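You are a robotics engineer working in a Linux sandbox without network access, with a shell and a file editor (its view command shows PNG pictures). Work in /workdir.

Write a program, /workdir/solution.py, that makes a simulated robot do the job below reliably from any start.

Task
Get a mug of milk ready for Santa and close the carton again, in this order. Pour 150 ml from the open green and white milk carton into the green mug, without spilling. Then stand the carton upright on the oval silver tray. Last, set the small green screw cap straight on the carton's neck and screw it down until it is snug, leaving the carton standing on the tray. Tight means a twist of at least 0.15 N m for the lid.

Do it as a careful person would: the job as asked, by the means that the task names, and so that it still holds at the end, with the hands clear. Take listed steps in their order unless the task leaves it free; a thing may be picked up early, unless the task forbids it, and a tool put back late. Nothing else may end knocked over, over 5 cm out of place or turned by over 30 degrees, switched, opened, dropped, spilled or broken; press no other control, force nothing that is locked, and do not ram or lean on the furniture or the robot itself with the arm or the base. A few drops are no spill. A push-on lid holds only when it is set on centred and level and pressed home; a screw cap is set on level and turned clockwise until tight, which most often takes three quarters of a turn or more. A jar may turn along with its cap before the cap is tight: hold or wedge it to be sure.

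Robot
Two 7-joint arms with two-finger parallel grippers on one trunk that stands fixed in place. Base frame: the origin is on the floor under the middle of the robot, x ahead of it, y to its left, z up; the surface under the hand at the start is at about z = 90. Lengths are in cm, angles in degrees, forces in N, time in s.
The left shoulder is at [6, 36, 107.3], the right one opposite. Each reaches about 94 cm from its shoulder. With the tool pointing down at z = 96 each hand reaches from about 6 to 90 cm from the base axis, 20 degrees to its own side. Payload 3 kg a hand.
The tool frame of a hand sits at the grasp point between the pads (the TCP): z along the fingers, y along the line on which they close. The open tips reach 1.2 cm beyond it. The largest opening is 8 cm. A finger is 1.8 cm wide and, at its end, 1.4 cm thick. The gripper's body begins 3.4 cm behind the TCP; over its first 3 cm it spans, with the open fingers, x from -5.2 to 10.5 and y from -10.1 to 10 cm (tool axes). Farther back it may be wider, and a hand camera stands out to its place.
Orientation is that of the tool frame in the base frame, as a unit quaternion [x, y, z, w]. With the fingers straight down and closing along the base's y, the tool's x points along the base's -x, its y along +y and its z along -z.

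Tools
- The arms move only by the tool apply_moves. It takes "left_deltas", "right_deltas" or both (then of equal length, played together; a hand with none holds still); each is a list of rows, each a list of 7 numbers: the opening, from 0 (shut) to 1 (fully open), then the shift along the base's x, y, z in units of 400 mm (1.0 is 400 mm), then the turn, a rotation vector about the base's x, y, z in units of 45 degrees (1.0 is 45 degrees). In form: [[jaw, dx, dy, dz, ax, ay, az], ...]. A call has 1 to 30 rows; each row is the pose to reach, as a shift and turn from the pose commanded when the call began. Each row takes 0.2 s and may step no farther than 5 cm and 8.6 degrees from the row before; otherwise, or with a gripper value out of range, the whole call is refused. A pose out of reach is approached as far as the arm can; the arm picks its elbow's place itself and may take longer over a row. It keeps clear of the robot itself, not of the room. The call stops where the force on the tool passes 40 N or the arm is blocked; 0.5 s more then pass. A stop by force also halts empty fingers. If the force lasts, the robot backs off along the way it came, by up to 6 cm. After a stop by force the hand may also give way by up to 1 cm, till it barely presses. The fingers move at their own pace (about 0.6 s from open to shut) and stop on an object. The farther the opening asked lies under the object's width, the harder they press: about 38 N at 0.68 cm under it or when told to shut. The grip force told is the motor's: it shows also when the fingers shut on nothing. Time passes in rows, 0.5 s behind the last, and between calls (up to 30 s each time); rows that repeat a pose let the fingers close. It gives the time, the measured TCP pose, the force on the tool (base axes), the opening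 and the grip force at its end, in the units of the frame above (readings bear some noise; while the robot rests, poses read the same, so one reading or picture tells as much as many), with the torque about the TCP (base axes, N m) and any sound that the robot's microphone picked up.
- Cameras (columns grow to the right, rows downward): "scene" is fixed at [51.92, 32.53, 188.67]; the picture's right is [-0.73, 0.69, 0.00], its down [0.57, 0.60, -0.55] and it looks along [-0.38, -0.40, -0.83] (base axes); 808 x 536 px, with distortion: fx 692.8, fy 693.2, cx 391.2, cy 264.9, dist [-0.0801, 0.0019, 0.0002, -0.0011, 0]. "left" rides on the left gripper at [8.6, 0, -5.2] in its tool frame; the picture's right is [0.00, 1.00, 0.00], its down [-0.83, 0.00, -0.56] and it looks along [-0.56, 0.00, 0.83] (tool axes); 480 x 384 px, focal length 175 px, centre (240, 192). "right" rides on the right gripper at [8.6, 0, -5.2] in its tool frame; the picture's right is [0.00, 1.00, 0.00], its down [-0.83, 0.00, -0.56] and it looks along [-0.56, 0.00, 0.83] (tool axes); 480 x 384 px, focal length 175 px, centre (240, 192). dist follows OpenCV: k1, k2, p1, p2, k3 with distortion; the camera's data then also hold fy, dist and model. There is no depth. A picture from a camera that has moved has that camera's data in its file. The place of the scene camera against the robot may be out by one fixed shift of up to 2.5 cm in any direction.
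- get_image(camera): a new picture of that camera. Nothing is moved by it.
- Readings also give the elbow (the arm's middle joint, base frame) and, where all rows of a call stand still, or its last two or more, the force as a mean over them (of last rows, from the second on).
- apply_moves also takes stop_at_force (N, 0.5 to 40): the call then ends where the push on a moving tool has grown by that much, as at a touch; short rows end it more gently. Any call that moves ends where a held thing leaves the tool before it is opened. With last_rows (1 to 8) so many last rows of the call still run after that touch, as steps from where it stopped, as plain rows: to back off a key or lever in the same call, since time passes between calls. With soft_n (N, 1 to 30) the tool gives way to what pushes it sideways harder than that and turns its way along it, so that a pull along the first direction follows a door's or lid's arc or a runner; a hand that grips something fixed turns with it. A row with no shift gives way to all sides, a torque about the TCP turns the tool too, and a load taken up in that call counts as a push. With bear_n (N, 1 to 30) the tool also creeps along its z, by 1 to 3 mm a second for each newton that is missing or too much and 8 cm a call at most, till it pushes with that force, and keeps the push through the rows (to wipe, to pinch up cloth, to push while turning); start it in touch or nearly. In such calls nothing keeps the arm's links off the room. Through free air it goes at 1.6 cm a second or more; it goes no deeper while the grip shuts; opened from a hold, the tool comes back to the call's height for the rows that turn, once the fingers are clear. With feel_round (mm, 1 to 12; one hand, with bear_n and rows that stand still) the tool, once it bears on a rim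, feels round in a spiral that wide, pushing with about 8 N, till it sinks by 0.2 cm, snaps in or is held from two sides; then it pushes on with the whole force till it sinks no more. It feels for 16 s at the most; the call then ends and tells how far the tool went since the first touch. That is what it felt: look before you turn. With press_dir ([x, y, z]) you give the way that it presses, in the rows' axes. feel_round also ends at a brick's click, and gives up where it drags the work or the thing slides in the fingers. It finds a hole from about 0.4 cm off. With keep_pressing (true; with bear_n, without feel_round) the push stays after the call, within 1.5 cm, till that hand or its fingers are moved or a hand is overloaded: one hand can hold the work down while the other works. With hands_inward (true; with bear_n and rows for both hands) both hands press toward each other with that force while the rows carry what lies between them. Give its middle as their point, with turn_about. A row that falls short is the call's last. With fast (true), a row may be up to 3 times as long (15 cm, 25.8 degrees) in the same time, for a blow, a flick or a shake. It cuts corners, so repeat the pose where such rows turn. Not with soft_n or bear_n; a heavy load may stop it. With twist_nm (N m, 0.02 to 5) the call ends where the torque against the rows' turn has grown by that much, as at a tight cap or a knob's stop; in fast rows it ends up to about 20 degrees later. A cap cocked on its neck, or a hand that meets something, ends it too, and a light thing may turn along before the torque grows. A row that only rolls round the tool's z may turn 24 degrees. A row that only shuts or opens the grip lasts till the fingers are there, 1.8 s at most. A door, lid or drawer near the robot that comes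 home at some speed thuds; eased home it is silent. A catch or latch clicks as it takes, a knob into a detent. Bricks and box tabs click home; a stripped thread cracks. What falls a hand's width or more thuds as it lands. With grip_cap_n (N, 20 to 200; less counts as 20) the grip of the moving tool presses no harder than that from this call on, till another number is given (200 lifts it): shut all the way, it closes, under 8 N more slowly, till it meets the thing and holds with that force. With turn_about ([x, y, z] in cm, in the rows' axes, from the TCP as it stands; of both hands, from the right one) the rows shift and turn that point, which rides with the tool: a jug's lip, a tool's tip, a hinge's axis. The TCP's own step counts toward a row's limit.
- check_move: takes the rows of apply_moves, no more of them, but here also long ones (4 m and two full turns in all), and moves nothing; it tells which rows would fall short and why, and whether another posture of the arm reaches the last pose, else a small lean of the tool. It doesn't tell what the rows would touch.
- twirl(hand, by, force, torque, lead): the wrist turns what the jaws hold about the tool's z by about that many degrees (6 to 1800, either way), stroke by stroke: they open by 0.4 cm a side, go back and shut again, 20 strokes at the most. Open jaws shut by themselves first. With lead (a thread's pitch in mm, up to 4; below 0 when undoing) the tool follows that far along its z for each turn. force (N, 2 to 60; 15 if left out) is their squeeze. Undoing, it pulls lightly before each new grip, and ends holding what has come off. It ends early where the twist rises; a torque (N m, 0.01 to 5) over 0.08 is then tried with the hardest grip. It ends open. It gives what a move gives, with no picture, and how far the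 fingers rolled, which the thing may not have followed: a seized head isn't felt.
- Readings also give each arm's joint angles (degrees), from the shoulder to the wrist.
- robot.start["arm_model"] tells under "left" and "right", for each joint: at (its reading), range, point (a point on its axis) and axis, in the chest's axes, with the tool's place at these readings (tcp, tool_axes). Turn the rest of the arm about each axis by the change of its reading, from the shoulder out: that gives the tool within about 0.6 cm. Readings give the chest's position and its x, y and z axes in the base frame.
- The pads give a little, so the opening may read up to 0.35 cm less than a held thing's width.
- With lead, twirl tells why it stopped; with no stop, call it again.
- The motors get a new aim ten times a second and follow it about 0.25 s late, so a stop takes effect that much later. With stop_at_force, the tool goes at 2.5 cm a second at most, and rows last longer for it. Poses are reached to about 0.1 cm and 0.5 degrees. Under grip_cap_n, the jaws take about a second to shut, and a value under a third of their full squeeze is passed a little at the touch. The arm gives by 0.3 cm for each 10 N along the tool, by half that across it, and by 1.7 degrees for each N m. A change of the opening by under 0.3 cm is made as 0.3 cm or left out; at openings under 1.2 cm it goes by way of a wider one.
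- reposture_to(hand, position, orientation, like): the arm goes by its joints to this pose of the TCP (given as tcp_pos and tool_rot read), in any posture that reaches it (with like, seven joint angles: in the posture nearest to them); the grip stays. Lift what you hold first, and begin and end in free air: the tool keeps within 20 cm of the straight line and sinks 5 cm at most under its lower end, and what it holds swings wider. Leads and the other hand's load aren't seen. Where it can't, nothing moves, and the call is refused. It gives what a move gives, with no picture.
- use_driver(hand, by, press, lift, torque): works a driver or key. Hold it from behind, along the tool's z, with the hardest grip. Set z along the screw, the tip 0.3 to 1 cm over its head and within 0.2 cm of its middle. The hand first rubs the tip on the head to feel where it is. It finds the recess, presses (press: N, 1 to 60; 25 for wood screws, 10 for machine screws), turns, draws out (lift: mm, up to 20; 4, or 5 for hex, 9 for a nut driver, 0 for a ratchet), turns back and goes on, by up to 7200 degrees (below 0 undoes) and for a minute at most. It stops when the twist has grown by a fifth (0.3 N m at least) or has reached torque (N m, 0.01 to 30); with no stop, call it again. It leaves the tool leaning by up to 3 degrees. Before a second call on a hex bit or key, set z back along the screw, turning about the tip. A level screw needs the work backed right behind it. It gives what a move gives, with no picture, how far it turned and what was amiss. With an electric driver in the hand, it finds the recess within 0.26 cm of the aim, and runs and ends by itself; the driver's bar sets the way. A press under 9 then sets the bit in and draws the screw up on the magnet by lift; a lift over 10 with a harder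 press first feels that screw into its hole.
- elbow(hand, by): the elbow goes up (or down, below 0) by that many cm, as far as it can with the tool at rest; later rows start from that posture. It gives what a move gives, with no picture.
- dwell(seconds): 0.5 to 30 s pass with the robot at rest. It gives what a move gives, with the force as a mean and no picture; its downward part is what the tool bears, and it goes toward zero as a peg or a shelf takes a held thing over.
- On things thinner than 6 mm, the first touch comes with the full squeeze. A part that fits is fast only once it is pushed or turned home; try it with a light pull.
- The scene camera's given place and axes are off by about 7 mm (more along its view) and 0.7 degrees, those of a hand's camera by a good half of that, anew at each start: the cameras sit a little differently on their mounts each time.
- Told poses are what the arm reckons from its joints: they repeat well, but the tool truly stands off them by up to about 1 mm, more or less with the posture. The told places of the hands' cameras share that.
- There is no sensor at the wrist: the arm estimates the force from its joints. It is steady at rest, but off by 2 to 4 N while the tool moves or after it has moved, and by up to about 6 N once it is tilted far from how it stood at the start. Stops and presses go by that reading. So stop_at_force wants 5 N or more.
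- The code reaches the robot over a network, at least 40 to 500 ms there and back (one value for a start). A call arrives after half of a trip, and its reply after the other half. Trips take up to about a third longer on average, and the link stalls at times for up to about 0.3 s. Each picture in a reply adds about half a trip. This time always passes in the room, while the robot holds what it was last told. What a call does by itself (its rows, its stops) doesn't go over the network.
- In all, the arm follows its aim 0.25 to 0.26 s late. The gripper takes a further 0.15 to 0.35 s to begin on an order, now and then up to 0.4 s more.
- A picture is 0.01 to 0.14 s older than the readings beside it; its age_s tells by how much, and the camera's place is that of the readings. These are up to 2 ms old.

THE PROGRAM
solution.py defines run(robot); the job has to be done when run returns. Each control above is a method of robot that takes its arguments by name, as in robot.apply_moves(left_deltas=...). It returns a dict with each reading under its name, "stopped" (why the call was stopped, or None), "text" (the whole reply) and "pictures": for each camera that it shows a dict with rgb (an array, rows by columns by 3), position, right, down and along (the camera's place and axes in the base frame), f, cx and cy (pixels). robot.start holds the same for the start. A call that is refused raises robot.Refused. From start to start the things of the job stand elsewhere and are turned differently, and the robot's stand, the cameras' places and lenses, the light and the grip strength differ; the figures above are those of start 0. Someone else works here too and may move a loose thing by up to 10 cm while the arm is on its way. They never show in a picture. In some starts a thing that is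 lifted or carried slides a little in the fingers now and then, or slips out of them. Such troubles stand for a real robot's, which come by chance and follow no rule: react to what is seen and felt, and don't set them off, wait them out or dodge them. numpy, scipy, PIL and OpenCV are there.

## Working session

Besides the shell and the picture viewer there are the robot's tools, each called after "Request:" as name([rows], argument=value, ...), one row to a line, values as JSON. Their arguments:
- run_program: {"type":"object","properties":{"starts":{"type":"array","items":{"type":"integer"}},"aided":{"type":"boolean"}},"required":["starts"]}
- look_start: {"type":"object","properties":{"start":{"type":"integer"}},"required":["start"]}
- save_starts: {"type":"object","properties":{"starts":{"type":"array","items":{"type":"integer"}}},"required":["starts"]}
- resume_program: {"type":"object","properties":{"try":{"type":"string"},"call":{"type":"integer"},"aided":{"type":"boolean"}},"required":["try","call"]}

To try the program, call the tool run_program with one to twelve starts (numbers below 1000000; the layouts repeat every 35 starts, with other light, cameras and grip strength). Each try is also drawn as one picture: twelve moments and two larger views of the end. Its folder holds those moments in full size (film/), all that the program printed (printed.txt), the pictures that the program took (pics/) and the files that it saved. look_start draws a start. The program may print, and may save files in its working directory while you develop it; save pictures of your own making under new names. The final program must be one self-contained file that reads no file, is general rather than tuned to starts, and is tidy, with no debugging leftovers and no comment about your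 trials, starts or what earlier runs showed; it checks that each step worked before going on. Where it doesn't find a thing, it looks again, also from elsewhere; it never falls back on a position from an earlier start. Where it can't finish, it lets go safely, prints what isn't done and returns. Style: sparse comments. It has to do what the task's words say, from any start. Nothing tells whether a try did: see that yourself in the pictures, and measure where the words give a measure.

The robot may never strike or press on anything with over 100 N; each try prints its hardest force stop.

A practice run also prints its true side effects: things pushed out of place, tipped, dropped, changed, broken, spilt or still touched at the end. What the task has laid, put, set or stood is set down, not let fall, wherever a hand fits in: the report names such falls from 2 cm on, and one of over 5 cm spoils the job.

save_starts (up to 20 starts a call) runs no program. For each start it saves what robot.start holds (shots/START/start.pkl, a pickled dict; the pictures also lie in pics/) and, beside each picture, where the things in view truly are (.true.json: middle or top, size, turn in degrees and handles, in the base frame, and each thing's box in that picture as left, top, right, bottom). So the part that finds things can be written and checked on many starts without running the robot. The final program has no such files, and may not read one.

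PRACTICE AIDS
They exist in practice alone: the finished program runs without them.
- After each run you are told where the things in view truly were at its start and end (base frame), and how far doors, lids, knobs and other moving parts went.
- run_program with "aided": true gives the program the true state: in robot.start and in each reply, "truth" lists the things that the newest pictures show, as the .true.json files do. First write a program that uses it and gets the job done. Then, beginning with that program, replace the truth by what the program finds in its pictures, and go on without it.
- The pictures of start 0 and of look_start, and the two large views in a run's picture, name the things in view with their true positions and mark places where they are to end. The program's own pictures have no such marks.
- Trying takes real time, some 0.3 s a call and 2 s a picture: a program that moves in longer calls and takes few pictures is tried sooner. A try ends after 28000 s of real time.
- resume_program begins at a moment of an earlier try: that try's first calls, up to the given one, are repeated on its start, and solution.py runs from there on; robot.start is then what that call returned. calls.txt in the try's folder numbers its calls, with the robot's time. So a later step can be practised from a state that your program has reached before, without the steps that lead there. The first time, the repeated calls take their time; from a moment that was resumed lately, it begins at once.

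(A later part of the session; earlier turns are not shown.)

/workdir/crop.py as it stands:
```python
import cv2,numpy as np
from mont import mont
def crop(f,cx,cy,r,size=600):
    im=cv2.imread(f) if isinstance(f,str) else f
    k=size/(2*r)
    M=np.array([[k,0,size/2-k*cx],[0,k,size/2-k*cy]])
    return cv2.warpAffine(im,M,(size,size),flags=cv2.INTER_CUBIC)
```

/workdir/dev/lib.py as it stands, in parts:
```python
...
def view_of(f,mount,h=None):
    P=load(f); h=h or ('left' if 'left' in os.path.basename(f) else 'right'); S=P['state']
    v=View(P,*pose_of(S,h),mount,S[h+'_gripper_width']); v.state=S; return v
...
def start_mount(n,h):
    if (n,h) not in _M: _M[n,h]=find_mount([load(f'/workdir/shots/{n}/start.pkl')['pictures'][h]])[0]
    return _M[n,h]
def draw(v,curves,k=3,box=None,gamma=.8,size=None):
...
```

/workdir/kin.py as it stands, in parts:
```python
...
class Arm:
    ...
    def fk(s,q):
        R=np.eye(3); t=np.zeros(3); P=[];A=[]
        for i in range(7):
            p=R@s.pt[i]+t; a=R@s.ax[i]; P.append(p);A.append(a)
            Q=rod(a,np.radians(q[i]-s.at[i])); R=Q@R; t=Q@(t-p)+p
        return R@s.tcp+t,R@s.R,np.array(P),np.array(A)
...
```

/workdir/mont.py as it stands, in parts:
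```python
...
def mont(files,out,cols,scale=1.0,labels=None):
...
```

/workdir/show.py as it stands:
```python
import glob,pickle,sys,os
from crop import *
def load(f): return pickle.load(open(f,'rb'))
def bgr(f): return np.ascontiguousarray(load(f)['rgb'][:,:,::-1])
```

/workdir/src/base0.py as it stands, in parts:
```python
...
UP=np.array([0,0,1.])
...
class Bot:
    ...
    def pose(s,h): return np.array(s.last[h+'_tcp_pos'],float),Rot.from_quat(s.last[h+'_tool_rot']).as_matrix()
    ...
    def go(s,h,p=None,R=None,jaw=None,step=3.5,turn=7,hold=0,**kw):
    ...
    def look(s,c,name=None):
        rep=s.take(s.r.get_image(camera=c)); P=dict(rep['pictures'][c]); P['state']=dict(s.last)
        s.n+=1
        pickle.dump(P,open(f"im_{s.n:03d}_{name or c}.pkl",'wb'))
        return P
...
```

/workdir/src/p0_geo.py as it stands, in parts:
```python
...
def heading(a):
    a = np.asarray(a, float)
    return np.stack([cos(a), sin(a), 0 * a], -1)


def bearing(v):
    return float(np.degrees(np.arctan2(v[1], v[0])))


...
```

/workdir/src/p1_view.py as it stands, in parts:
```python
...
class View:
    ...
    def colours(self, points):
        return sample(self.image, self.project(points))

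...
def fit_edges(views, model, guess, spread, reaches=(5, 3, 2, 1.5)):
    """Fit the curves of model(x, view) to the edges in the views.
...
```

View /workdir/v/a.png

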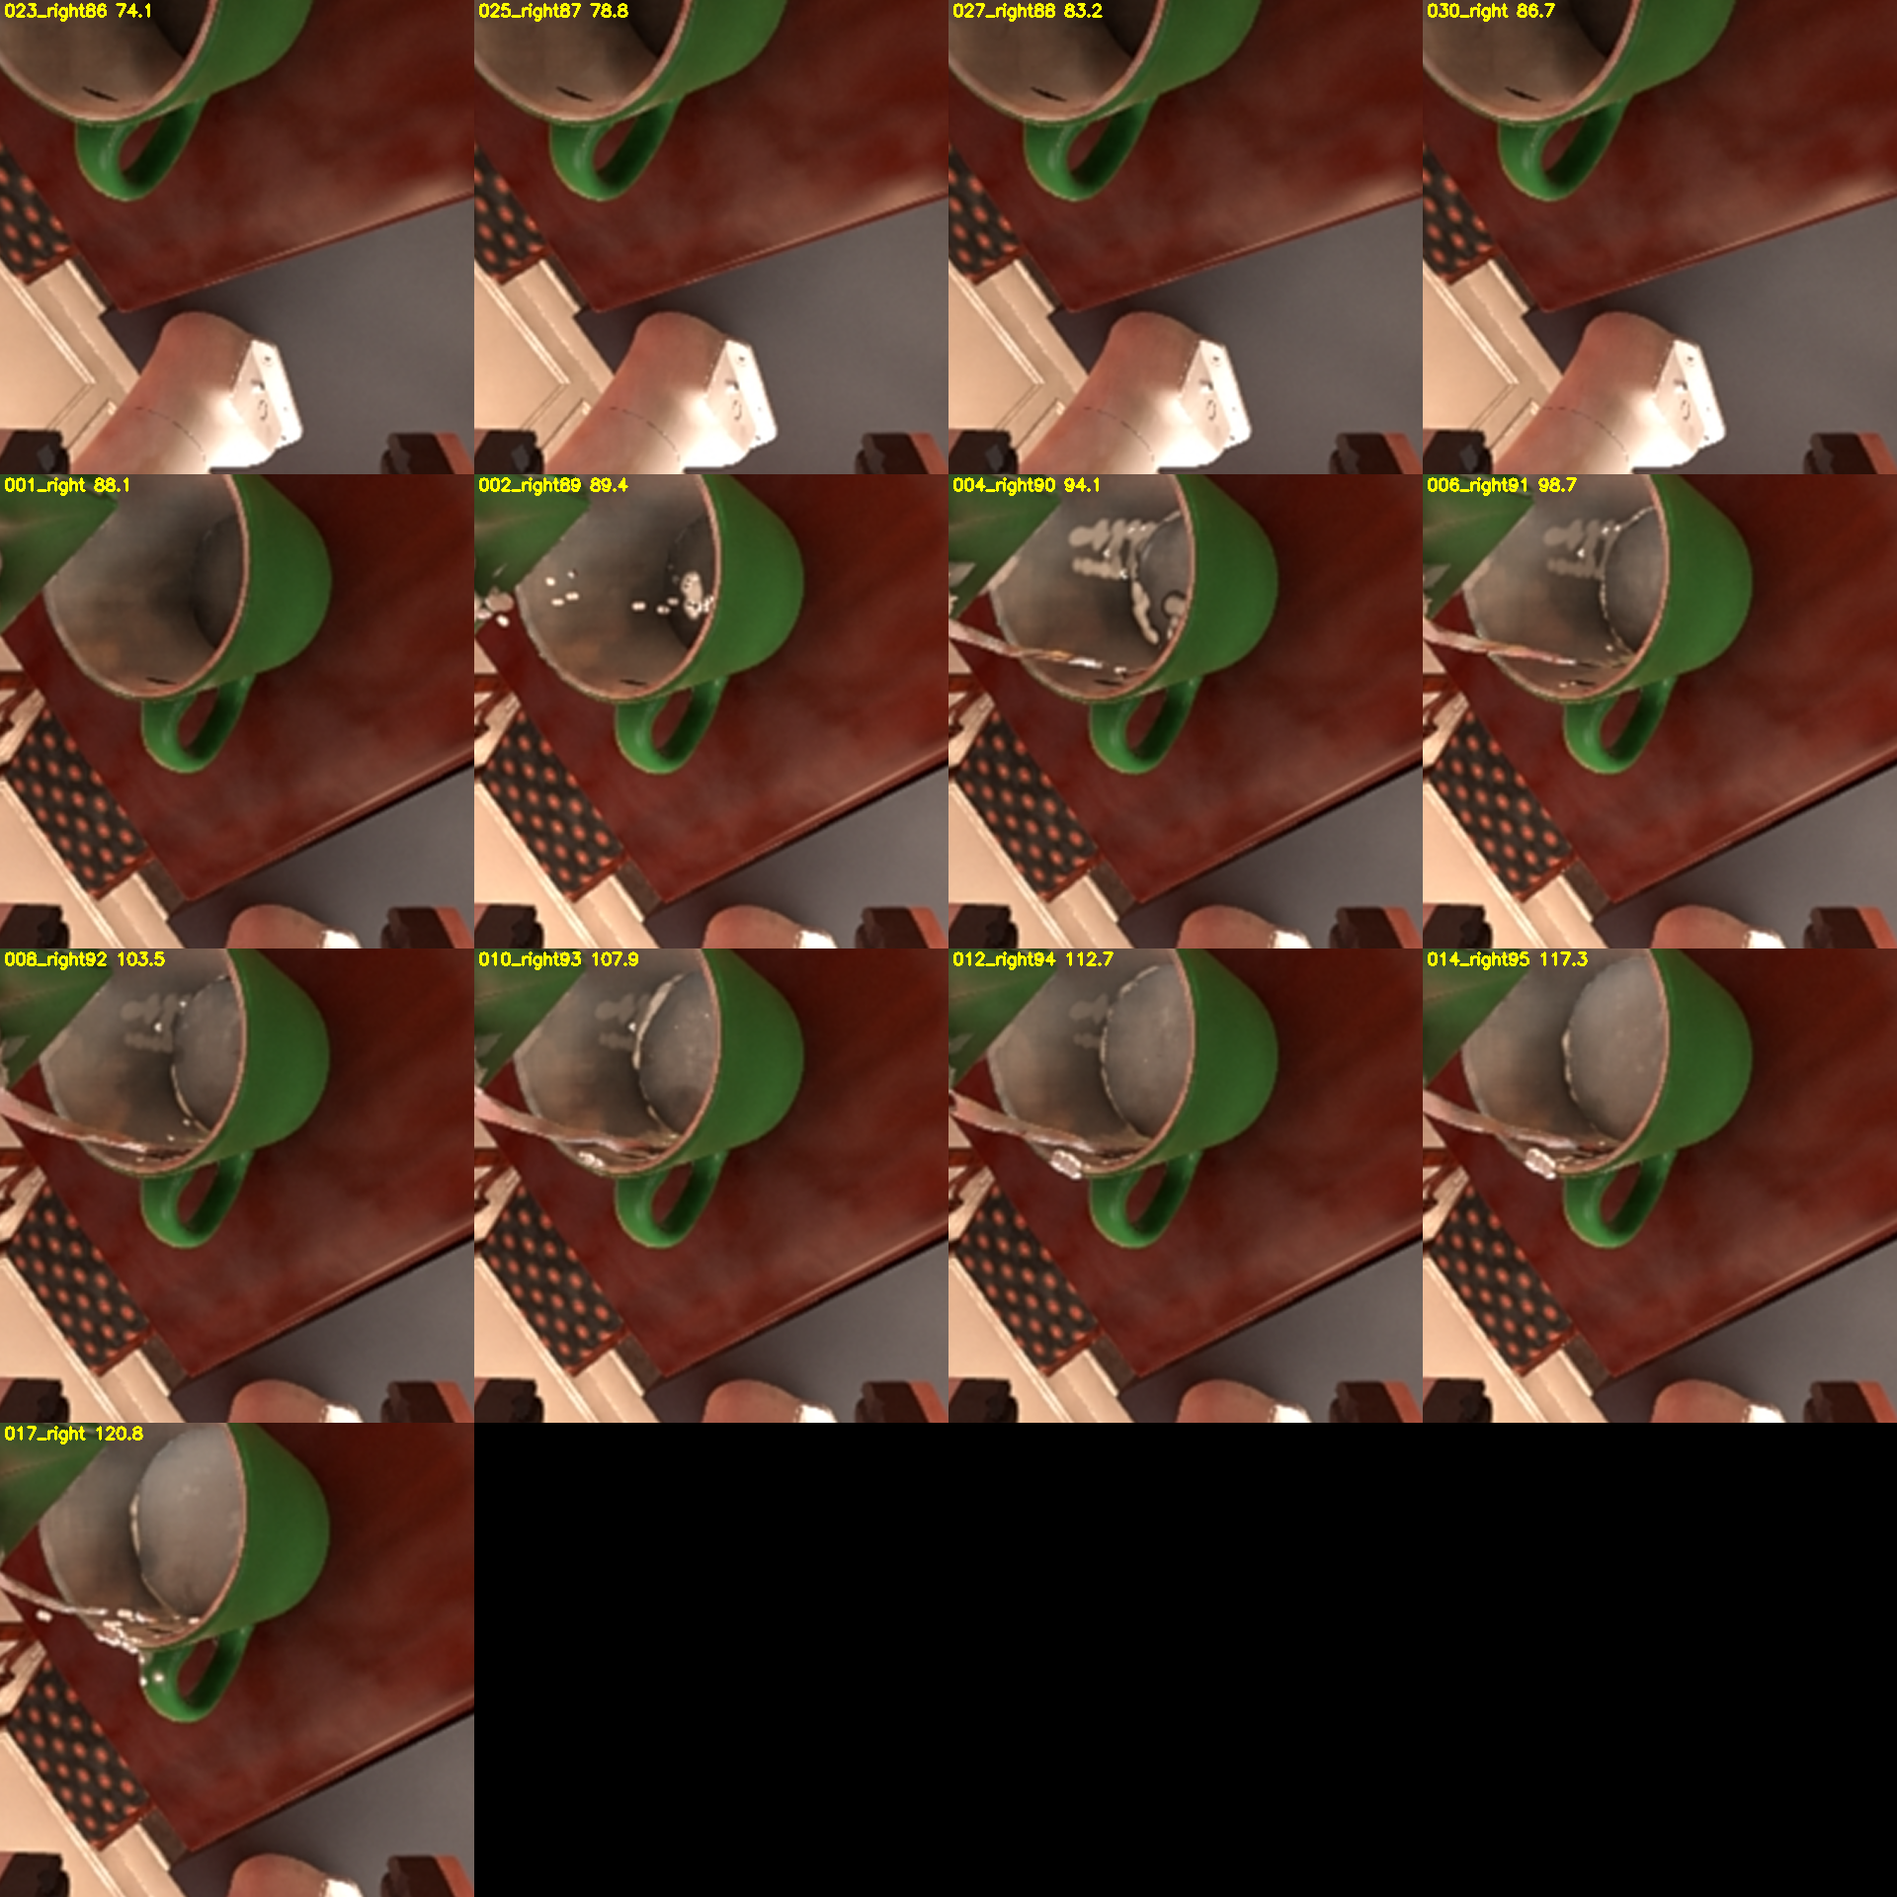

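View /workdir/v/b.png

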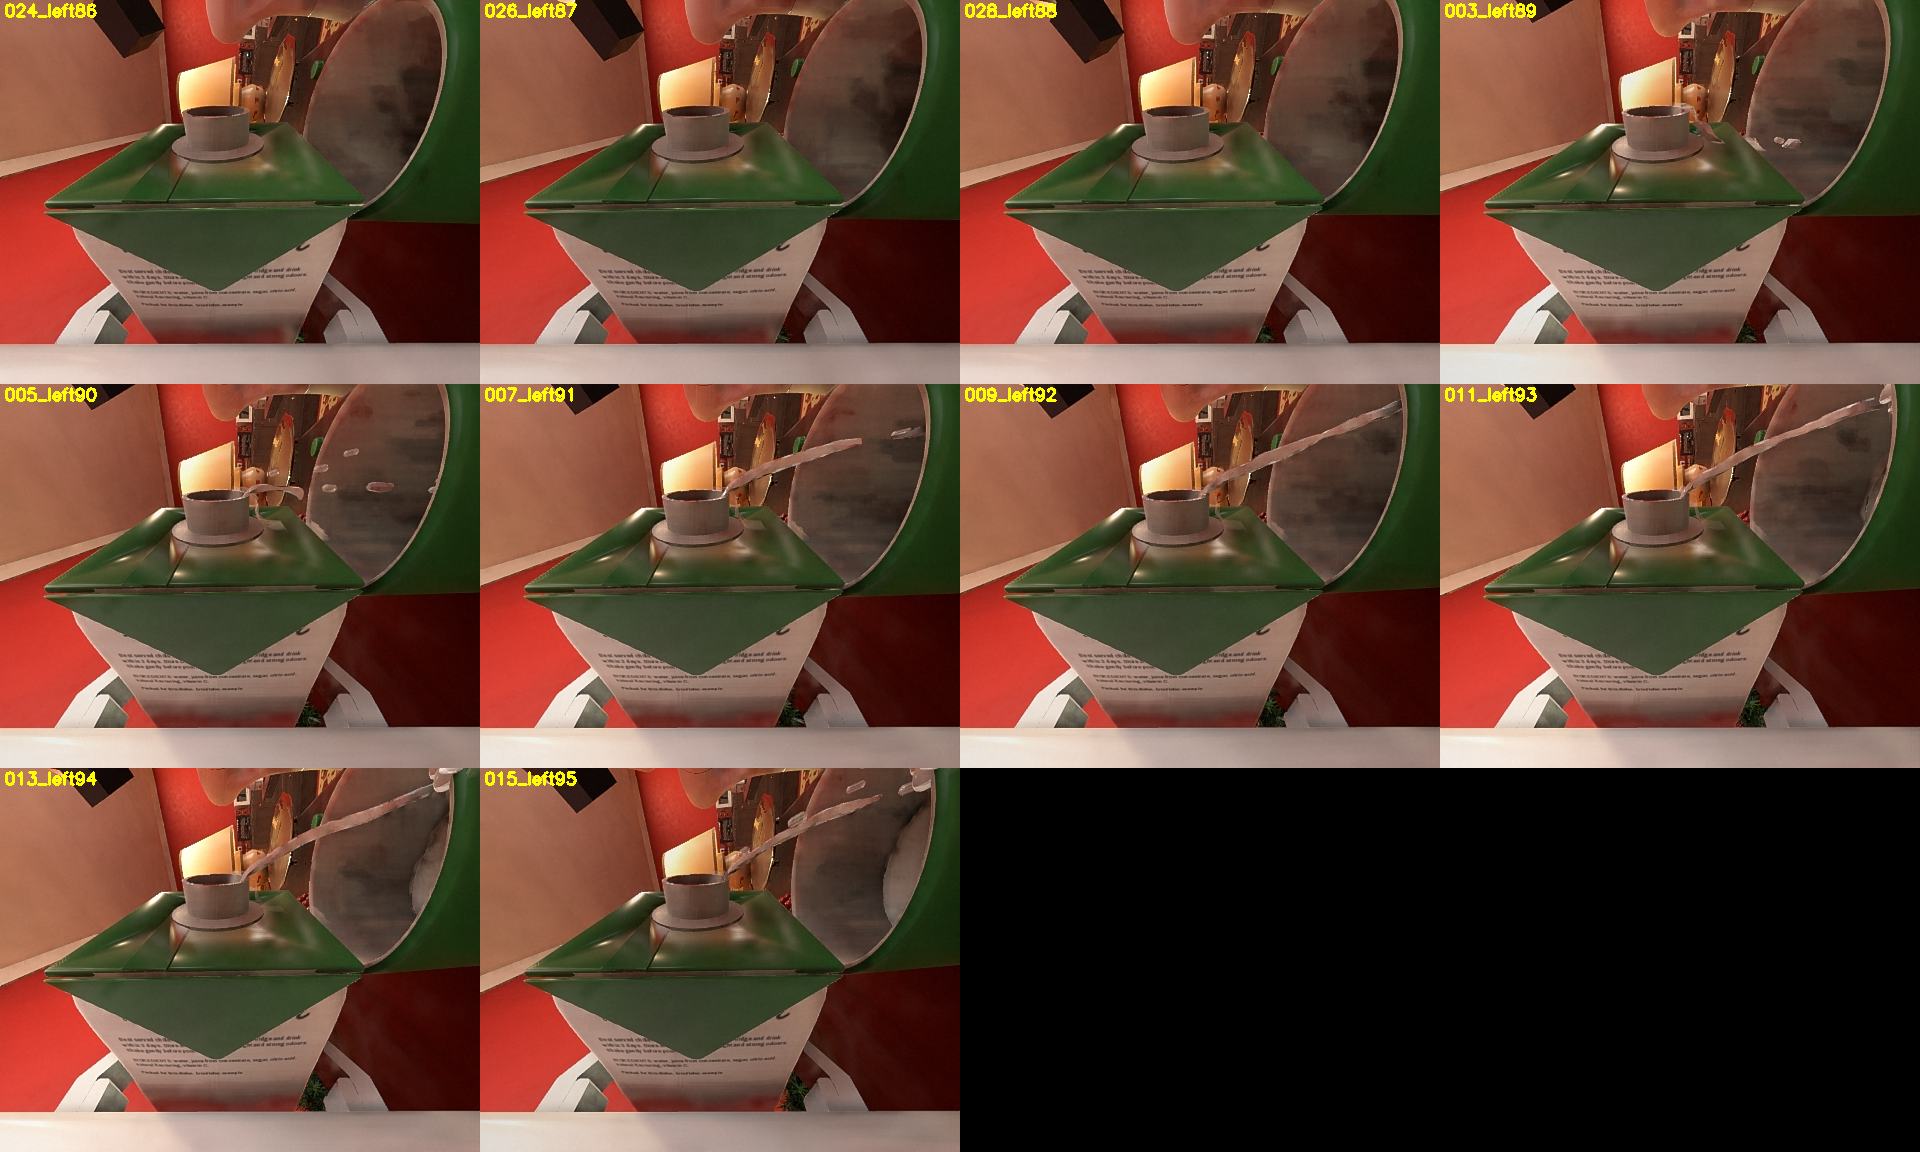

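```bash
cd /workdir; cat > dev/t.py <<'E'
from lib import *
fs=[f for f in sorted(glob.glob('runs/008_start13/im_*.pkl')) if 'right' in os.path.basename(f)]
m=start_mount(13,'right'); V=[view_of(f,m) for f in fs]
def rim(x,v):
    c=np.r_[x[:2],0]; b=bearing(v.origin-c); return [(c+arc(x[3],x[2],b-110,b+110),c+x[2]*UP,-GREEN)]
x,s,_=fit_edges(V[:1],rim,[33.9,9.9,99.5,3.85],[3,3,.001,3]); print(x,s,V[0].origin)
x,s,_=fit_edges(V[:1],rim,[33.9,9.9,99.5,3.85],[3,3,3,3]); print(x,s,V[0].origin)
c=np.r_[x[:2],0]; b=bearing(c-V[0].origin); o=[]
A,Zs=np.meshgrid(np.arange(-110,110,.5),np.arange(100,89.5,-.03))
for v in V:
    im=v.colours(c+3.45*heading(b+A)+Zs[...,None]*UP)[:,:,::-1]; im=np.clip(im*1.6,0,255).astype(np.uint8)
    for z in range(90,100): cv2.putText(im,str(z),(0,int((100-z)/.03)+4),0,.4,(0,255,255)); im[int((100-z)/.03),20:30]=255
    o.append(im)
mont(o+[draw(V[0],rim(x,V[0]),size=350)],'v/a.png',4,1)
E
python dev/t.py
```

```text
[33.674  9.977 99.5    3.778] 0.9166666666666666 [ 27.041   4.34  110.565]
[33.716 10.012 99.43   3.802] 0.9166666666666666 [ 27.041   4.34  110.565]
```

View /workdir/v/a.png

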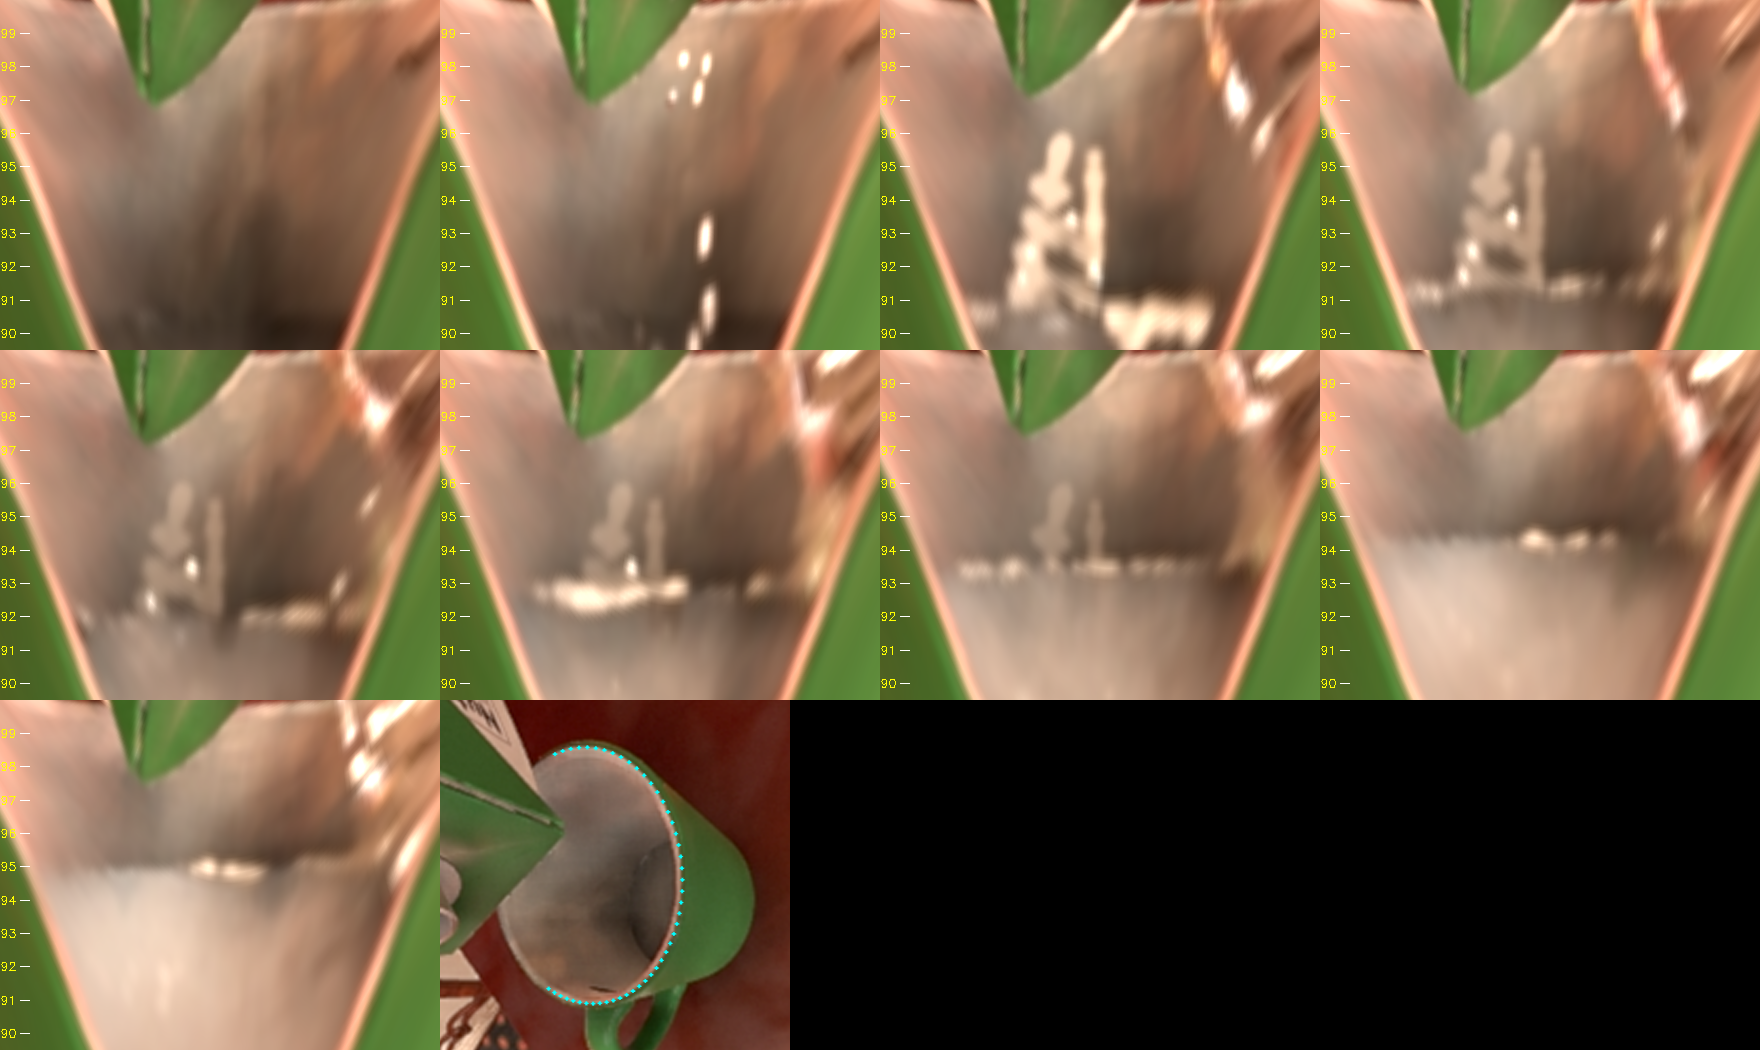

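```bash
cd /workdir; grep -E "^go" runs/009_start13/printed.txt | cut -c1-190; cat > t1.py <<'E'
from kin import *
from show import load
import glob
A=Arm('right')
for f in sorted(glob.glob('runs/009_start13/im_*right.pkl')):
    S=load(f)['state']; q=np.array(S['right_joint angles']); p,R,P,Ax=A.fk(q)
    print(f[-18:],q,p,'elbow',P[3],'wrist',P[4],'j6',Ax[5]); 
print(A.rng)
E
python t1.py
```

```text
go left t=2.3 err [-0.01  0.06 -0.04] [-0.1  0.1  0.2] q [ 34.7 -19.7  13.7 112.6   4.7  86.5  99.5] F [0.5, 1.3, -1.2] T [-0.07, -0.15, 0.05] w 8.0 0.0 stop None pics [] 1.7s
go left t=5.7 err [-0.01 -0.    0.13] [-0.3 -0.1  0.2] q [ 38.8 -10.3 -15.2 136.8  79.5  99.7  52.3] F [0.6, -1.8, 1.0] T [0.17, -0.1, 0.17] w 8.0 0.0 stop None pics [] 2.4s
go right t=7.0 err [ 0.03 -0.07 -0.07] [0.2 0.  0.5] q [ -3.5 -20.4  -6.8  93.6  -2.3 106.7 -31.1] F [-0.1, -0.2, -0.9] T [0.0, 0.04, -0.07] w 8.0 0.1 stop None pics [] 1.5s
go left t=8.6 err [-0.05  0.01 -0.09] [-0.2 -0.1 -0.1] q [ 39.9   3.1 -12.4 140.5  82.2  96.8  35.7] F [-0.1, 0.2, -0.5] T [0.06, -0.05, 0.4] w 8.0 0.0 stop None pics [] 1.1s
go left t=10.8 err [ 0.   -0.04  0.1 ] [ 0.2  0.1 -0.1] q [ 44.3   1.9  -7.3 141.6  89.4  90.8  36.3] F [0.1, -1.8, -1.0] T [0.15, 0.09, 0.11] w 8.0 0.0 stop None pics [] 2.0s
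go left t=13.0 err [-0.01 -0.01 -0.01] [-0.  -0.1  0.3] q [ 44.3   1.9  -7.3 141.7  89.5  90.7  36.2] F [0.1, -2.2, -1.5] T [0.07, 0.09, 0.17] w 6.66 36.6 stop None pics [] 2.8s
go left t=14.9 err [-0.02 -0.    0.  ] [ 0.  -0.1 -0.2] q [ 43.9  -5.8  -6.8 141.4  89.   89.9  44. ] F [-1.5, -2.1, -5.8] T [0.05, -0.03, 0.17] w 6.66 37.4 stop None pics [] 2.3s
go left t=17.9 err [ 0.02  0.04 -0.05] [ 0.   0.  -0.1] q [ 63.5  17.    5.2 109.9 133.5  46.4  34.3] F [-0.2, -1.9, -4.4] T [0.19, -0.17, 0.25] w 6.66 36.9 stop None pics [] 4.6s
go left t=19.3 err [ 0.05 -0.    0.01] [-0.1 -0.1 -0.2] q [ 63.   19.5   5.4 110.5 134.9  48.7  31.4] F [0.9, -2.0, -2.8] T [0.23, -0.23, 0.27] w 6.65 37.5 stop None pics [] 2.4s
go left t=21.6 err [ 0.06 -0.04  2.53] [0.1 0.1 0.1] q [ 62.8  20.4   5.6 110.7 135.4  49.4  30.3] F [0.4, -3.9, -3.9] T [-0.02, -0.33, 0.42] w 6.65 37.2 stop stopped in row 8 (left hand): t
go left t=24.1 err [-0.01 -0.01  0.  ] [-0.  -0.1 -0. ] q [ 62.8  20.4   5.6 110.6 135.4  49.4  30.3] F [-0.6, -2.8, 0.4] T [-0.04, -0.19, 0.31] w 7.94 0.1 stop None pics [] 2.3s
go left t=26.2 err [ 0.   -0.   -0.02] [ 0.   0.1 -0.1] q [ 58.8  11.7   4.7 123.6 133.1  55.2  30.1] F [-1.3, -0.1, -0.9] T [-0.07, -0.33, 0.38] w 7.94 0.1 stop None pics [] 1.4s
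go left t=29.3 err [-0.09  0.02 -0.06] [0.3 0.2 0.1] q [ 33.9  -9.  -16.1 138.3  86.7  89.7  50.7] F [-0.9, -2.2, 1.0] T [0.15, -0.24, 0.21] w 7.94 0.0 stop None pics [] 2.1s
go right t=32.1 err [0.01 0.04 0.02] [-0.4 -0.2 -0.1] q [  9.8 -43.1  15.2 124.7   9.9  97.3 -17.7] F [-1.0, -0.9, -0.3] T [0.14, -0.11, 0.11] w 8.0 0.0 stop None pics [] 2.5s
go right t=34.9 err [-0.01  0.01 -0.01] [-0.1  0.4  0.4] q [ 27.5 -53.8   9.  143.4   7.3  90.5 -57.6] F [-0.2, -0.1, -0.7] T [0.05, -0.09, -0.01] w 4.8 0.1 stop None pics [] 1.9s
go right t=37.7 err [-0.01 -0.03  0.01] [-0.2 -0.  -0.2] q [ 13.  -51.   36.3 173.5  33.5  56.7 -72.6] F [-0.4, 0.1, 0.1] T [0.03, 0.13, -0.06] w 4.8 0.1 stop None pics [] 2.0s
go right t=40.0 err [-0.02 -0.05 -0.03] [ 0.3 -0.2  0.2] q [ -3.2 -55.2  61.2 173.8  57.8  58.7 -87.1] F [-0.5, -0.2, 0.3] T [0.05, 0.04, 0.04] w 4.8 0.0 stop None pics [] 1.6s
go right t=43.5 err [-0.01  0.02  0.01] [0. 0. 0.] q [ -3.1 -55.2  61.1 173.8  57.7  58.7 -87.1] F [-0.5, -0.1, 0.1] T [0.04, 0.08, 0.04] w 2.63 17.9 stop None pics [] 2.6s
go right t=45.7 err [ 0.   -0.03  0.02] [-0.   0.  -0.2] q [ -2.  -62.5  52.7 171.6  49.8  68.1 -85. ] F [-1.4, 0.3, -2.3] T [-0.06, -0.08, 0.02] w 2.63 18.0 stop None pics [] 2.2s
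go right t=48.4 err [0.02 0.01 0.03] [0. 0. 0.] q [-10.1 -64.   28.  139.6  25.6 100.7 -82.2] F [-0.6, 0.1, -2.5] T [-0.02, 0.12, 0.05] w 2.63 17.6 stop None pics [] 2.8s
go right t=50.2 err [-0.02  0.06 -0.04] [0.2 0.2 0.2] q [-14.2 -65.2   8.5 146.    8.   99.3 -99.7] F [-0.4, 1.0, -0.9] T [0.04, 0.15, 0.13] w 2.63 18.4 stop None pics [] 2.0s
go left t=53.4 err [-0.03 -0.01 -0.09] [-0.2 -0.3  0.1] q [ 53.9   8.7   8.8 125.8 132.2  54.7  30.6] F [0.9, -1.2, -2.5] T [-0.12, 0.03, 0.18] w 7.94 0.1 stop None pics [] 3.0s
go left t=54.5 err [0.06 0.01 0.03] [0. 0. 0.] q [ 59.   14.    4.7 122.8 134.4  56.1  28. ] F [0.1, -1.7, 1.8] T [0.32, -0.17, 0.21] w 7.94 0.0 stop None pics [] 1.7s
go left t=56.6 err [-0.03 -0.04  0.05] [ 0.1  0.1 -0.1] q [ 61.6  21.9   6.9 110.8 136.4  50.2  28. ] F [-0.9, -2.0, 0.1] T [-0.07, -0.08, 0.21] w 7.94 0.0 stop None pics [] 2.4s
go left t=58.8 err [ 0.02  0.   -0.02] [ 0.1 -0.1  0.2] q [ 61.5  21.9   6.9 110.8 136.5  50.2  27.9] F [-2.3, -1.7, -0.7] T [-0.16, -0.23, 0.46] w 6.67 37.2 stop None pics [] 3.0s
go right t=60.7 err [ 0.04  0.02 -0.01] [0. 0. 0.] q [-13.2 -67.6   8.9 152.6   8.4  95.1 -99.3] F [-0.9, -0.2, 0.5] T [0.02, 0.0, 0.08] w 2.63 18.7 stop None pics [] 2.9s
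go right t=64.9 err [0.03 0.01 1.04] [0. 0. 0.] q [-13.5 -68.4   9.4 154.6   8.8  93.9 -99.7] F [-0.5, 0.0, -0.1] T [0.18, 0.08, 0.14] w 2.63 18.0 stop stopped in row 11 (right hand): the fo
3/im_006_right.pkl [  9.8 -43.1  15.2 124.7   9.9  97.3 -17.7] [ 32.  -17.9 128.1] elbow [ -9.9 -36.6 135.9] wrist [ 23.8 -21.1 148.8] j6 [-0.4  0.9 -0. ]
3/im_007_right.pkl [ 27.5 -53.8   9.  143.4   7.3  90.5 -57.6] [ 26. -18. 120.] elbow [-12.9 -44.4 132.6] wrist [ 18.7 -22.7 140.8] j6 [-0.5  0.8  0. ]
3/im_008_right.pkl [ 13.  -51.   36.3 173.5  33.5  56.7 -72.6] [ 26.  -18.   96.1] elbow [-15.  -35.8 132.4] wrist [ 17.8 -20.7 116.8] j6 [-0.3  1.  -0. ]
3/im_009_right.pkl [ -3.2 -55.2  61.2 173.8  57.8  58.7 -87.1] [ 26.  -18.1  91.5] elbow [-17.2 -27.5 128.6] wrist [ 17.3 -18.6 112.2] j6 [-0.1  1.   0. ]
3/im_010_right.pkl [ -3.1 -55.2  61.1 173.8  57.7  58.7 -87.1] [ 26.  -18.   91.5] elbow [-17.2 -27.5 128.7] wrist [ 17.3 -18.6 112.3] j6 [-0.1  1.   0. ]
3/im_011_right.pkl [ -2.  -62.5  52.7 171.6  49.8  68.1 -85. ] [ 26. -18.  96.] elbow [-19.5 -28.5 126.4] wrist [ 17.4 -18.9 116.8] j6 [-0.1  1.   0. ]
3/im_012_right.pkl [-14.2 -65.2   8.5 146.    8.   99.3 -99.7] [ 26.7 -34.8 121.2] elbow [-18.2 -28.6 128. ] wrist [ 18.2 -33.5 142. ] j6 [0.2 1.  0. ]
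3/im_015_right.pkl [-13.2 -67.6   8.9 152.6   8.4  95.1 -99.3] [ 26.7 -34.9 117.4] elbow [-19.1 -28.8 126.9] wrist [ 18.2 -33.6 138.2] j6 [0.2 1.  0. ]
3/im_018_right.pkl [-13.5 -68.4   9.4 154.6   8.8  93.9 -99.7] [ 26.7 -34.9 116.3] elbow [-19.3 -28.5 126.5] wrist [ 18.2 -33.5 137. ] j6 [0.2 1.  0. ]
[[-164.  164.]
 [ -99.   99.]
 [-164.  164.]
 [   6.  174.]
 [-164.  164.]
 [ -33.  179.]
 [-209.  119.]]
```

```bash
cd /workdir; tail -12 runs/009_start13/calls.txt | cut -c1-160; cat > src/e8.py <<'E'
def th(b,n):
    return [t for t in b.rep.get('truth',[]) if t['name']==n]
def run(robot):
    np.set_printoptions(precision=2,suppress=True,linewidth=200)
    b=Bot(robot); b.jaw={'left':0,'right':0}
    g=b.pose('right')[0]*[1,1,0]; top=115.2
    for off in ((0,.12),(0,-.12),(.2,0),(0,.25),(0,-.25),(-.35,0),(0,.45)):
        o=np.array([*off,0])
        b.go('right',g+o+(top+2.0)*UP,step=.5)
        b.go('right',g+o+(top+.3)*UP,step=.1,stop_at_force=6); b.look('left'); b.look('right'); print('OFF',off,b.pose('right')[0]-g-top*UP,th(b,'lid'),th(b,'milk carton'))
        b.go('right',b.pose('right')[0]+1*UP,step=.5)
E
cat src/base0.py src/e8.py > solution.py
```

```text
35 54.5 s apply_moves
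36 54.8 s get_image
37 56.6 s apply_moves
38 58.8 s apply_moves
39 59.1 s get_image
40 60.7 s apply_moves
41 61.0 s get_image
42 61.4 s get_image
43 61.8 s get_image
44 64.9 s apply_moves
45 65.2 s get_image
46 65.5 s get_image
```

Request:
resume_program(try="runs/009_start13", call=40, aided=true)

```text
start 13: the program ran to its end; ended at 101 s after 35 calls; force stops 1, the hardest at 40 N; side effects: milk is still touched; milk/cap is still touched; picture: runs/011_start13/film.png
truly, at the start (base frame, cm): milk carton middle [28.0, -7.3, 101.6], turned -128.0 degrees; mug middle [32.5, 11.2, 94.7], turned 136.0 degrees; silver tray middle [27.4, -38.8, 91.7], turned -80.0 degrees; fir garland middle [58.2, -45.2, 103.3], turned -90.0 degrees; berry sprig middle [40.9, -13.5, 92.7], turned -80.0 degrees; table lamp middle [29.9, -59.8, 107.5], turned -90.0 degrees
truly, at the end (base frame, cm): milk carton middle [26.7, -34.9, 103.6], turned -100.0 degrees; mug middle [32.5, 11.2, 94.7], turned 136.0 degrees; silver tray middle [27.4, -38.8, 91.7], turned -80.0 degrees; lid middle [26.7, -34.5, 116.8], turned -90.0 degrees; table lamp middle [29.9, -59.8, 107.5], turned -90.0 degrees; berry sprig middle [40.9, -13.5, 92.7], turned -80.0 degrees; fir garland middle [58.2, -45.2, 103.3], turned -90.0 degrees; wide sideboard drawer middle [41.7, -61.0, 75.9], slid to 0.0 (shut 0.0, open 34.0)
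truly, parts that move: left sideboard drawer slides from 0 (shut) to 340 (open) mm: 0 at the start, 0 to 0 on the way, 0 at the end; wide sideboard drawer slides from 0 (shut) to 340 (open) mm: 0 at the start, 0 to 0 on the way, 0 at the end
's line, as far along as the tool got pics [] 4.2s
OFF (0, -0.25) [-0.02 -0.23  1.48] [{'name': 'lid', 'centre': [26.7, -35.2, 115.8], 'size': [2.7, 2.7, 1.1], 'yaw': -90.0, 'tilt': 0, 'foot_top_z': [115.2, 116.4]}] [{'name': 'milk carton', 'centre': [26.7, -34.9, 103.6], 'size': [6.9, 6.9, 23.3], 'yaw': -100.0, 'tilt': 0, 'foot_top_z': [91.9, 115.3]}]
go right t=89.0 err [ 0.04 -0.02 -0.07] [0. 0. 0.] q [-11.5 -67.2   7.6 152.3   7.1  95.1 -98.2] F [-1.3, 0.4, -1.9] T [0.1, -0.05, 0.05] w 2.63 18.0 stop None pics [] 2.4s
go right t=90.2 err [-0.05  0.09  0.03] [0. 0. 0.] q [-11.1 -68.3   7.9 153.2   7.5  95.3 -97.8] F [-0.2, -0.6, 0.0] T [0.11, 0.17, 0.05] w 2.63 18.6 stop None pics [] 2.2s
go right t=92.9 err [0.   0.05 1.17] [ 0.2  0.  -0. ] q [-11.  -68.6   7.9 154.1   7.5  94.7 -97.8] F [-1.3, -0.7, 0.9] T [0.16, 0.0, -0.07] w 2.63 18.2 stop stopped in row 10 (right hand): the force on the tool changed by as much as was asked; the commanded pose now lies on the row's line, as far along as the tool got pics [] 4.9s
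OFF (-0.35, 0) [-0.35  0.05  1.47] [{'name': 'lid', 'centre': [26.3, -34.9, 115.8], 'size': [2.7, 2.7, 1.1], 'yaw': -90.0, 'tilt': 0, 'foot_top_z': [115.2, 116.4]}] [{'name': 'milk carton', 'centre': [26.7, -34.9, 103.6], 'size': [6.9, 6.9, 23.3], 'yaw': -100.0, 'tilt': 0, 'foot_top_z': [91.9, 115.3]}]
go right t=94.8 err [-0.04  0.02  0.  ] [-0.2 -0.   0. ] q [-10.9 -68.    7.7 152.4   7.2  95.8 -97.6] F [-0.9, -1.0, -0.8] T [0.12, 0.0, 0.04] w 2.63 18.0 stop None pics [] 2.3s
go right t=96.0 err [ 0.03 -0.02  0.  ] [0. 0. 0.] q [-10.7 -67.5   8.3 152.9   7.8  94.7 -97.2] F [-1.3, -1.4, 0.4] T [0.12, -0.02, 0.01] w 2.63 17.9 stop None pics [] 2.0s
go right t=98.7 err [ 0.02 -0.01  1.2 ] [0. 0. 0.] q [-10.4 -67.8   8.3 153.8   7.8  94.1 -97. ] F [-1.1, -0.9, 0.6] T [0.15, -0.01, 0.02] w 2.63 17.9 stop stopped in row 10 (right hand): the force on the tool changed by as much as was asked; the commanded pose now lies on the row's line, as far along as the tool got pics [] 4.8s
OFF (0, 0.45) [0.02 0.44 1.5 ] [{'name': 'lid', 'centre': [26.7, -34.5, 115.8], 'size': [2.7, 2.7, 1.1], 'yaw': -90.0, 'tilt': 0, 'foot_top_z': [115.2, 116.4]}] [{'name': 'milk carton', 'centre': [26.7, -34.9, 103.6], 'size': [6.9, 6.9, 23.3], 'yaw': -100.0, 'tilt': 0, 'foot_top_z': [91.9, 115.2]}]
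go right t=100.7 err [ 0.01 -0.02 -0.06] [0. 0. 0.] q [-10.4 -67.2   8.  152.2   7.5  95.1 -96.9] F [-1.3, -0.3, -2.2] T [0.03, -0.01, 0.02] w 2.63 18.2 stop None pics [] 2.2s
```

```bash
cd /workdir; grep -E "OFF" runs/011_start13/printed.txt | cut -c1-180; grep -E "stop stopped" runs/011_start13/printed.txt | cut -c1-260; cat > dev/t.py <<'E'
from lib import *
from show import bgr
fs=sorted(glob.glob('runs/011_start13/im_*.pkl'))
mont([crop(bgr(f),205,70,90,360) for f in fs if 'left' in f[-10:]]+[np.zeros((360,360,3),np.uint8)]+[crop(bgr(f),235,240,60,360) for f in fs if 'right' in f[-10:]],'v/a.png',4)
E
python dev/t.py
```

```text
OFF (0, 0.12) [ 0.   -0.01  1.04] [{'name': 'lid', 'centre': [26.7, -34.9, 115.6], 'size': [2.7, 2.7, 1.1], 'yaw': -90.0, 'tilt': 0, 'foot_top_z': [115.0, 116.1]}] [{'name': 'milk 
OFF (0, -0.12) [-0.02 -0.11  1.5 ] [{'name': 'lid', 'centre': [26.7, -35.1, 115.8], 'size': [2.7, 2.7, 1.1], 'yaw': -90.0, 'tilt': 0, 'foot_top_z': [115.2, 116.4]}] [{'name': 'milk
OFF (0.2, 0) [0.22 0.01 1.5 ] [{'name': 'lid', 'centre': [26.9, -34.9, 115.8], 'size': [2.7, 2.7, 1.1], 'yaw': -90.0, 'tilt': 0, 'foot_top_z': [115.2, 116.4]}] [{'name': 'milk cart
OFF (0, 0.25) [-0.01  0.27  1.5 ] [{'name': 'lid', 'centre': [26.7, -34.6, 115.8], 'size': [2.7, 2.7, 1.1], 'yaw': -90.0, 'tilt': 0, 'foot_top_z': [115.2, 116.4]}] [{'name': 'milk 
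OFF (0, -0.25) [-0.02 -0.23  1.48] [{'name': 'lid', 'centre': [26.7, -35.2, 115.8], 'size': [2.7, 2.7, 1.1], 'yaw': -90.0, 'tilt': 0, 'foot_top_z': [115.2, 116.4]}] [{'name': 'milk
OFF (-0.35, 0) [-0.35  0.05  1.47] [{'name': 'lid', 'centre': [26.3, -34.9, 115.8], 'size': [2.7, 2.7, 1.1], 'yaw': -90.0, 'tilt': 0, 'foot_top_z': [115.2, 116.4]}] [{'name': 'milk
OFF (0, 0.45) [0.02 0.44 1.5 ] [{'name': 'lid', 'centre': [26.7, -34.5, 115.8], 'size': [2.7, 2.7, 1.1], 'yaw': -90.0, 'tilt': 0, 'foot_top_z': [115.2, 116.4]}] [{'name': 'milk car
go right t=64.6 err [ 0.   -0.13  0.74] [ 0.1  0.1 -0. ] q [-12.9 -68.2   9.1 154.5   8.5  93.9 -99.2] F [-0.8, -1.4, -3.2] T [0.19, 0.11, 0.01] w 2.63 18.3 stop stopped in row 11 (left hand): the force on the tool passed its limit at 40 N (the readings are fr
go right t=70.2 err [-0.02  0.01  1.2 ] [-0.2 -0.   0. ] q [-12.6 -68.    8.6 153.8   8.1  94.3 -99.1] F [-1.1, 0.0, 1.2] T [0.03, 0.05, 0.1] w 2.63 18.2 stop stopped in row 9 (right hand): the force on the tool changed by as much as was asked; the commanded p
go right t=75.9 err [0.02 0.01 1.2 ] [0. 0. 0.] q [-12.2 -67.5   8.7 153.7   8.1  93.9 -98.6] F [-0.9, -0.6, -0.3] T [0.09, 0.02, -0.08] w 2.63 18.0 stop stopped in row 10 (right hand): the force on the tool changed by as much as was asked; the commanded pose 
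go right t=81.6 err [-0.01  0.02  1.2 ] [0. 0. 0.] q [-11.6 -67.9   8.8 153.8   8.2  94.3 -98. ] F [-1.3, -0.4, 0.9] T [0.03, 0.02, 0.11] w 2.63 18.0 stop stopped in row 9 (right hand): the force on the tool changed by as much as was asked; the commanded pose 
go right t=87.1 err [-0.02  0.02  1.18] [0. 0. 0.] q [-11.5 -67.8   7.9 153.9   7.4  94.1 -98.3] F [-1.3, 0.8, 1.3] T [-0.03, -0.04, 0.1] w 2.63 17.9 stop stopped in row 8 (right hand): the force on the tool changed by as much as was asked; the commanded pose 
go right t=92.9 err [0.   0.05 1.17] [ 0.2  0.  -0. ] q [-11.  -68.6   7.9 154.1   7.5  94.7 -97.8] F [-1.3, -0.7, 0.9] T [0.16, 0.0, -0.07] w 2.63 18.2 stop stopped in row 10 (right hand): the force on the tool changed by as much as was asked; the commanded p
go right t=98.7 err [ 0.02 -0.01  1.2 ] [0. 0. 0.] q [-10.4 -67.8   8.3 153.8   7.8  94.1 -97. ] F [-1.1, -0.9, 0.6] T [0.15, -0.01, 0.02] w 2.63 17.9 stop stopped in row 10 (right hand): the force on the tool changed by as much as was asked; the commanded pos
```

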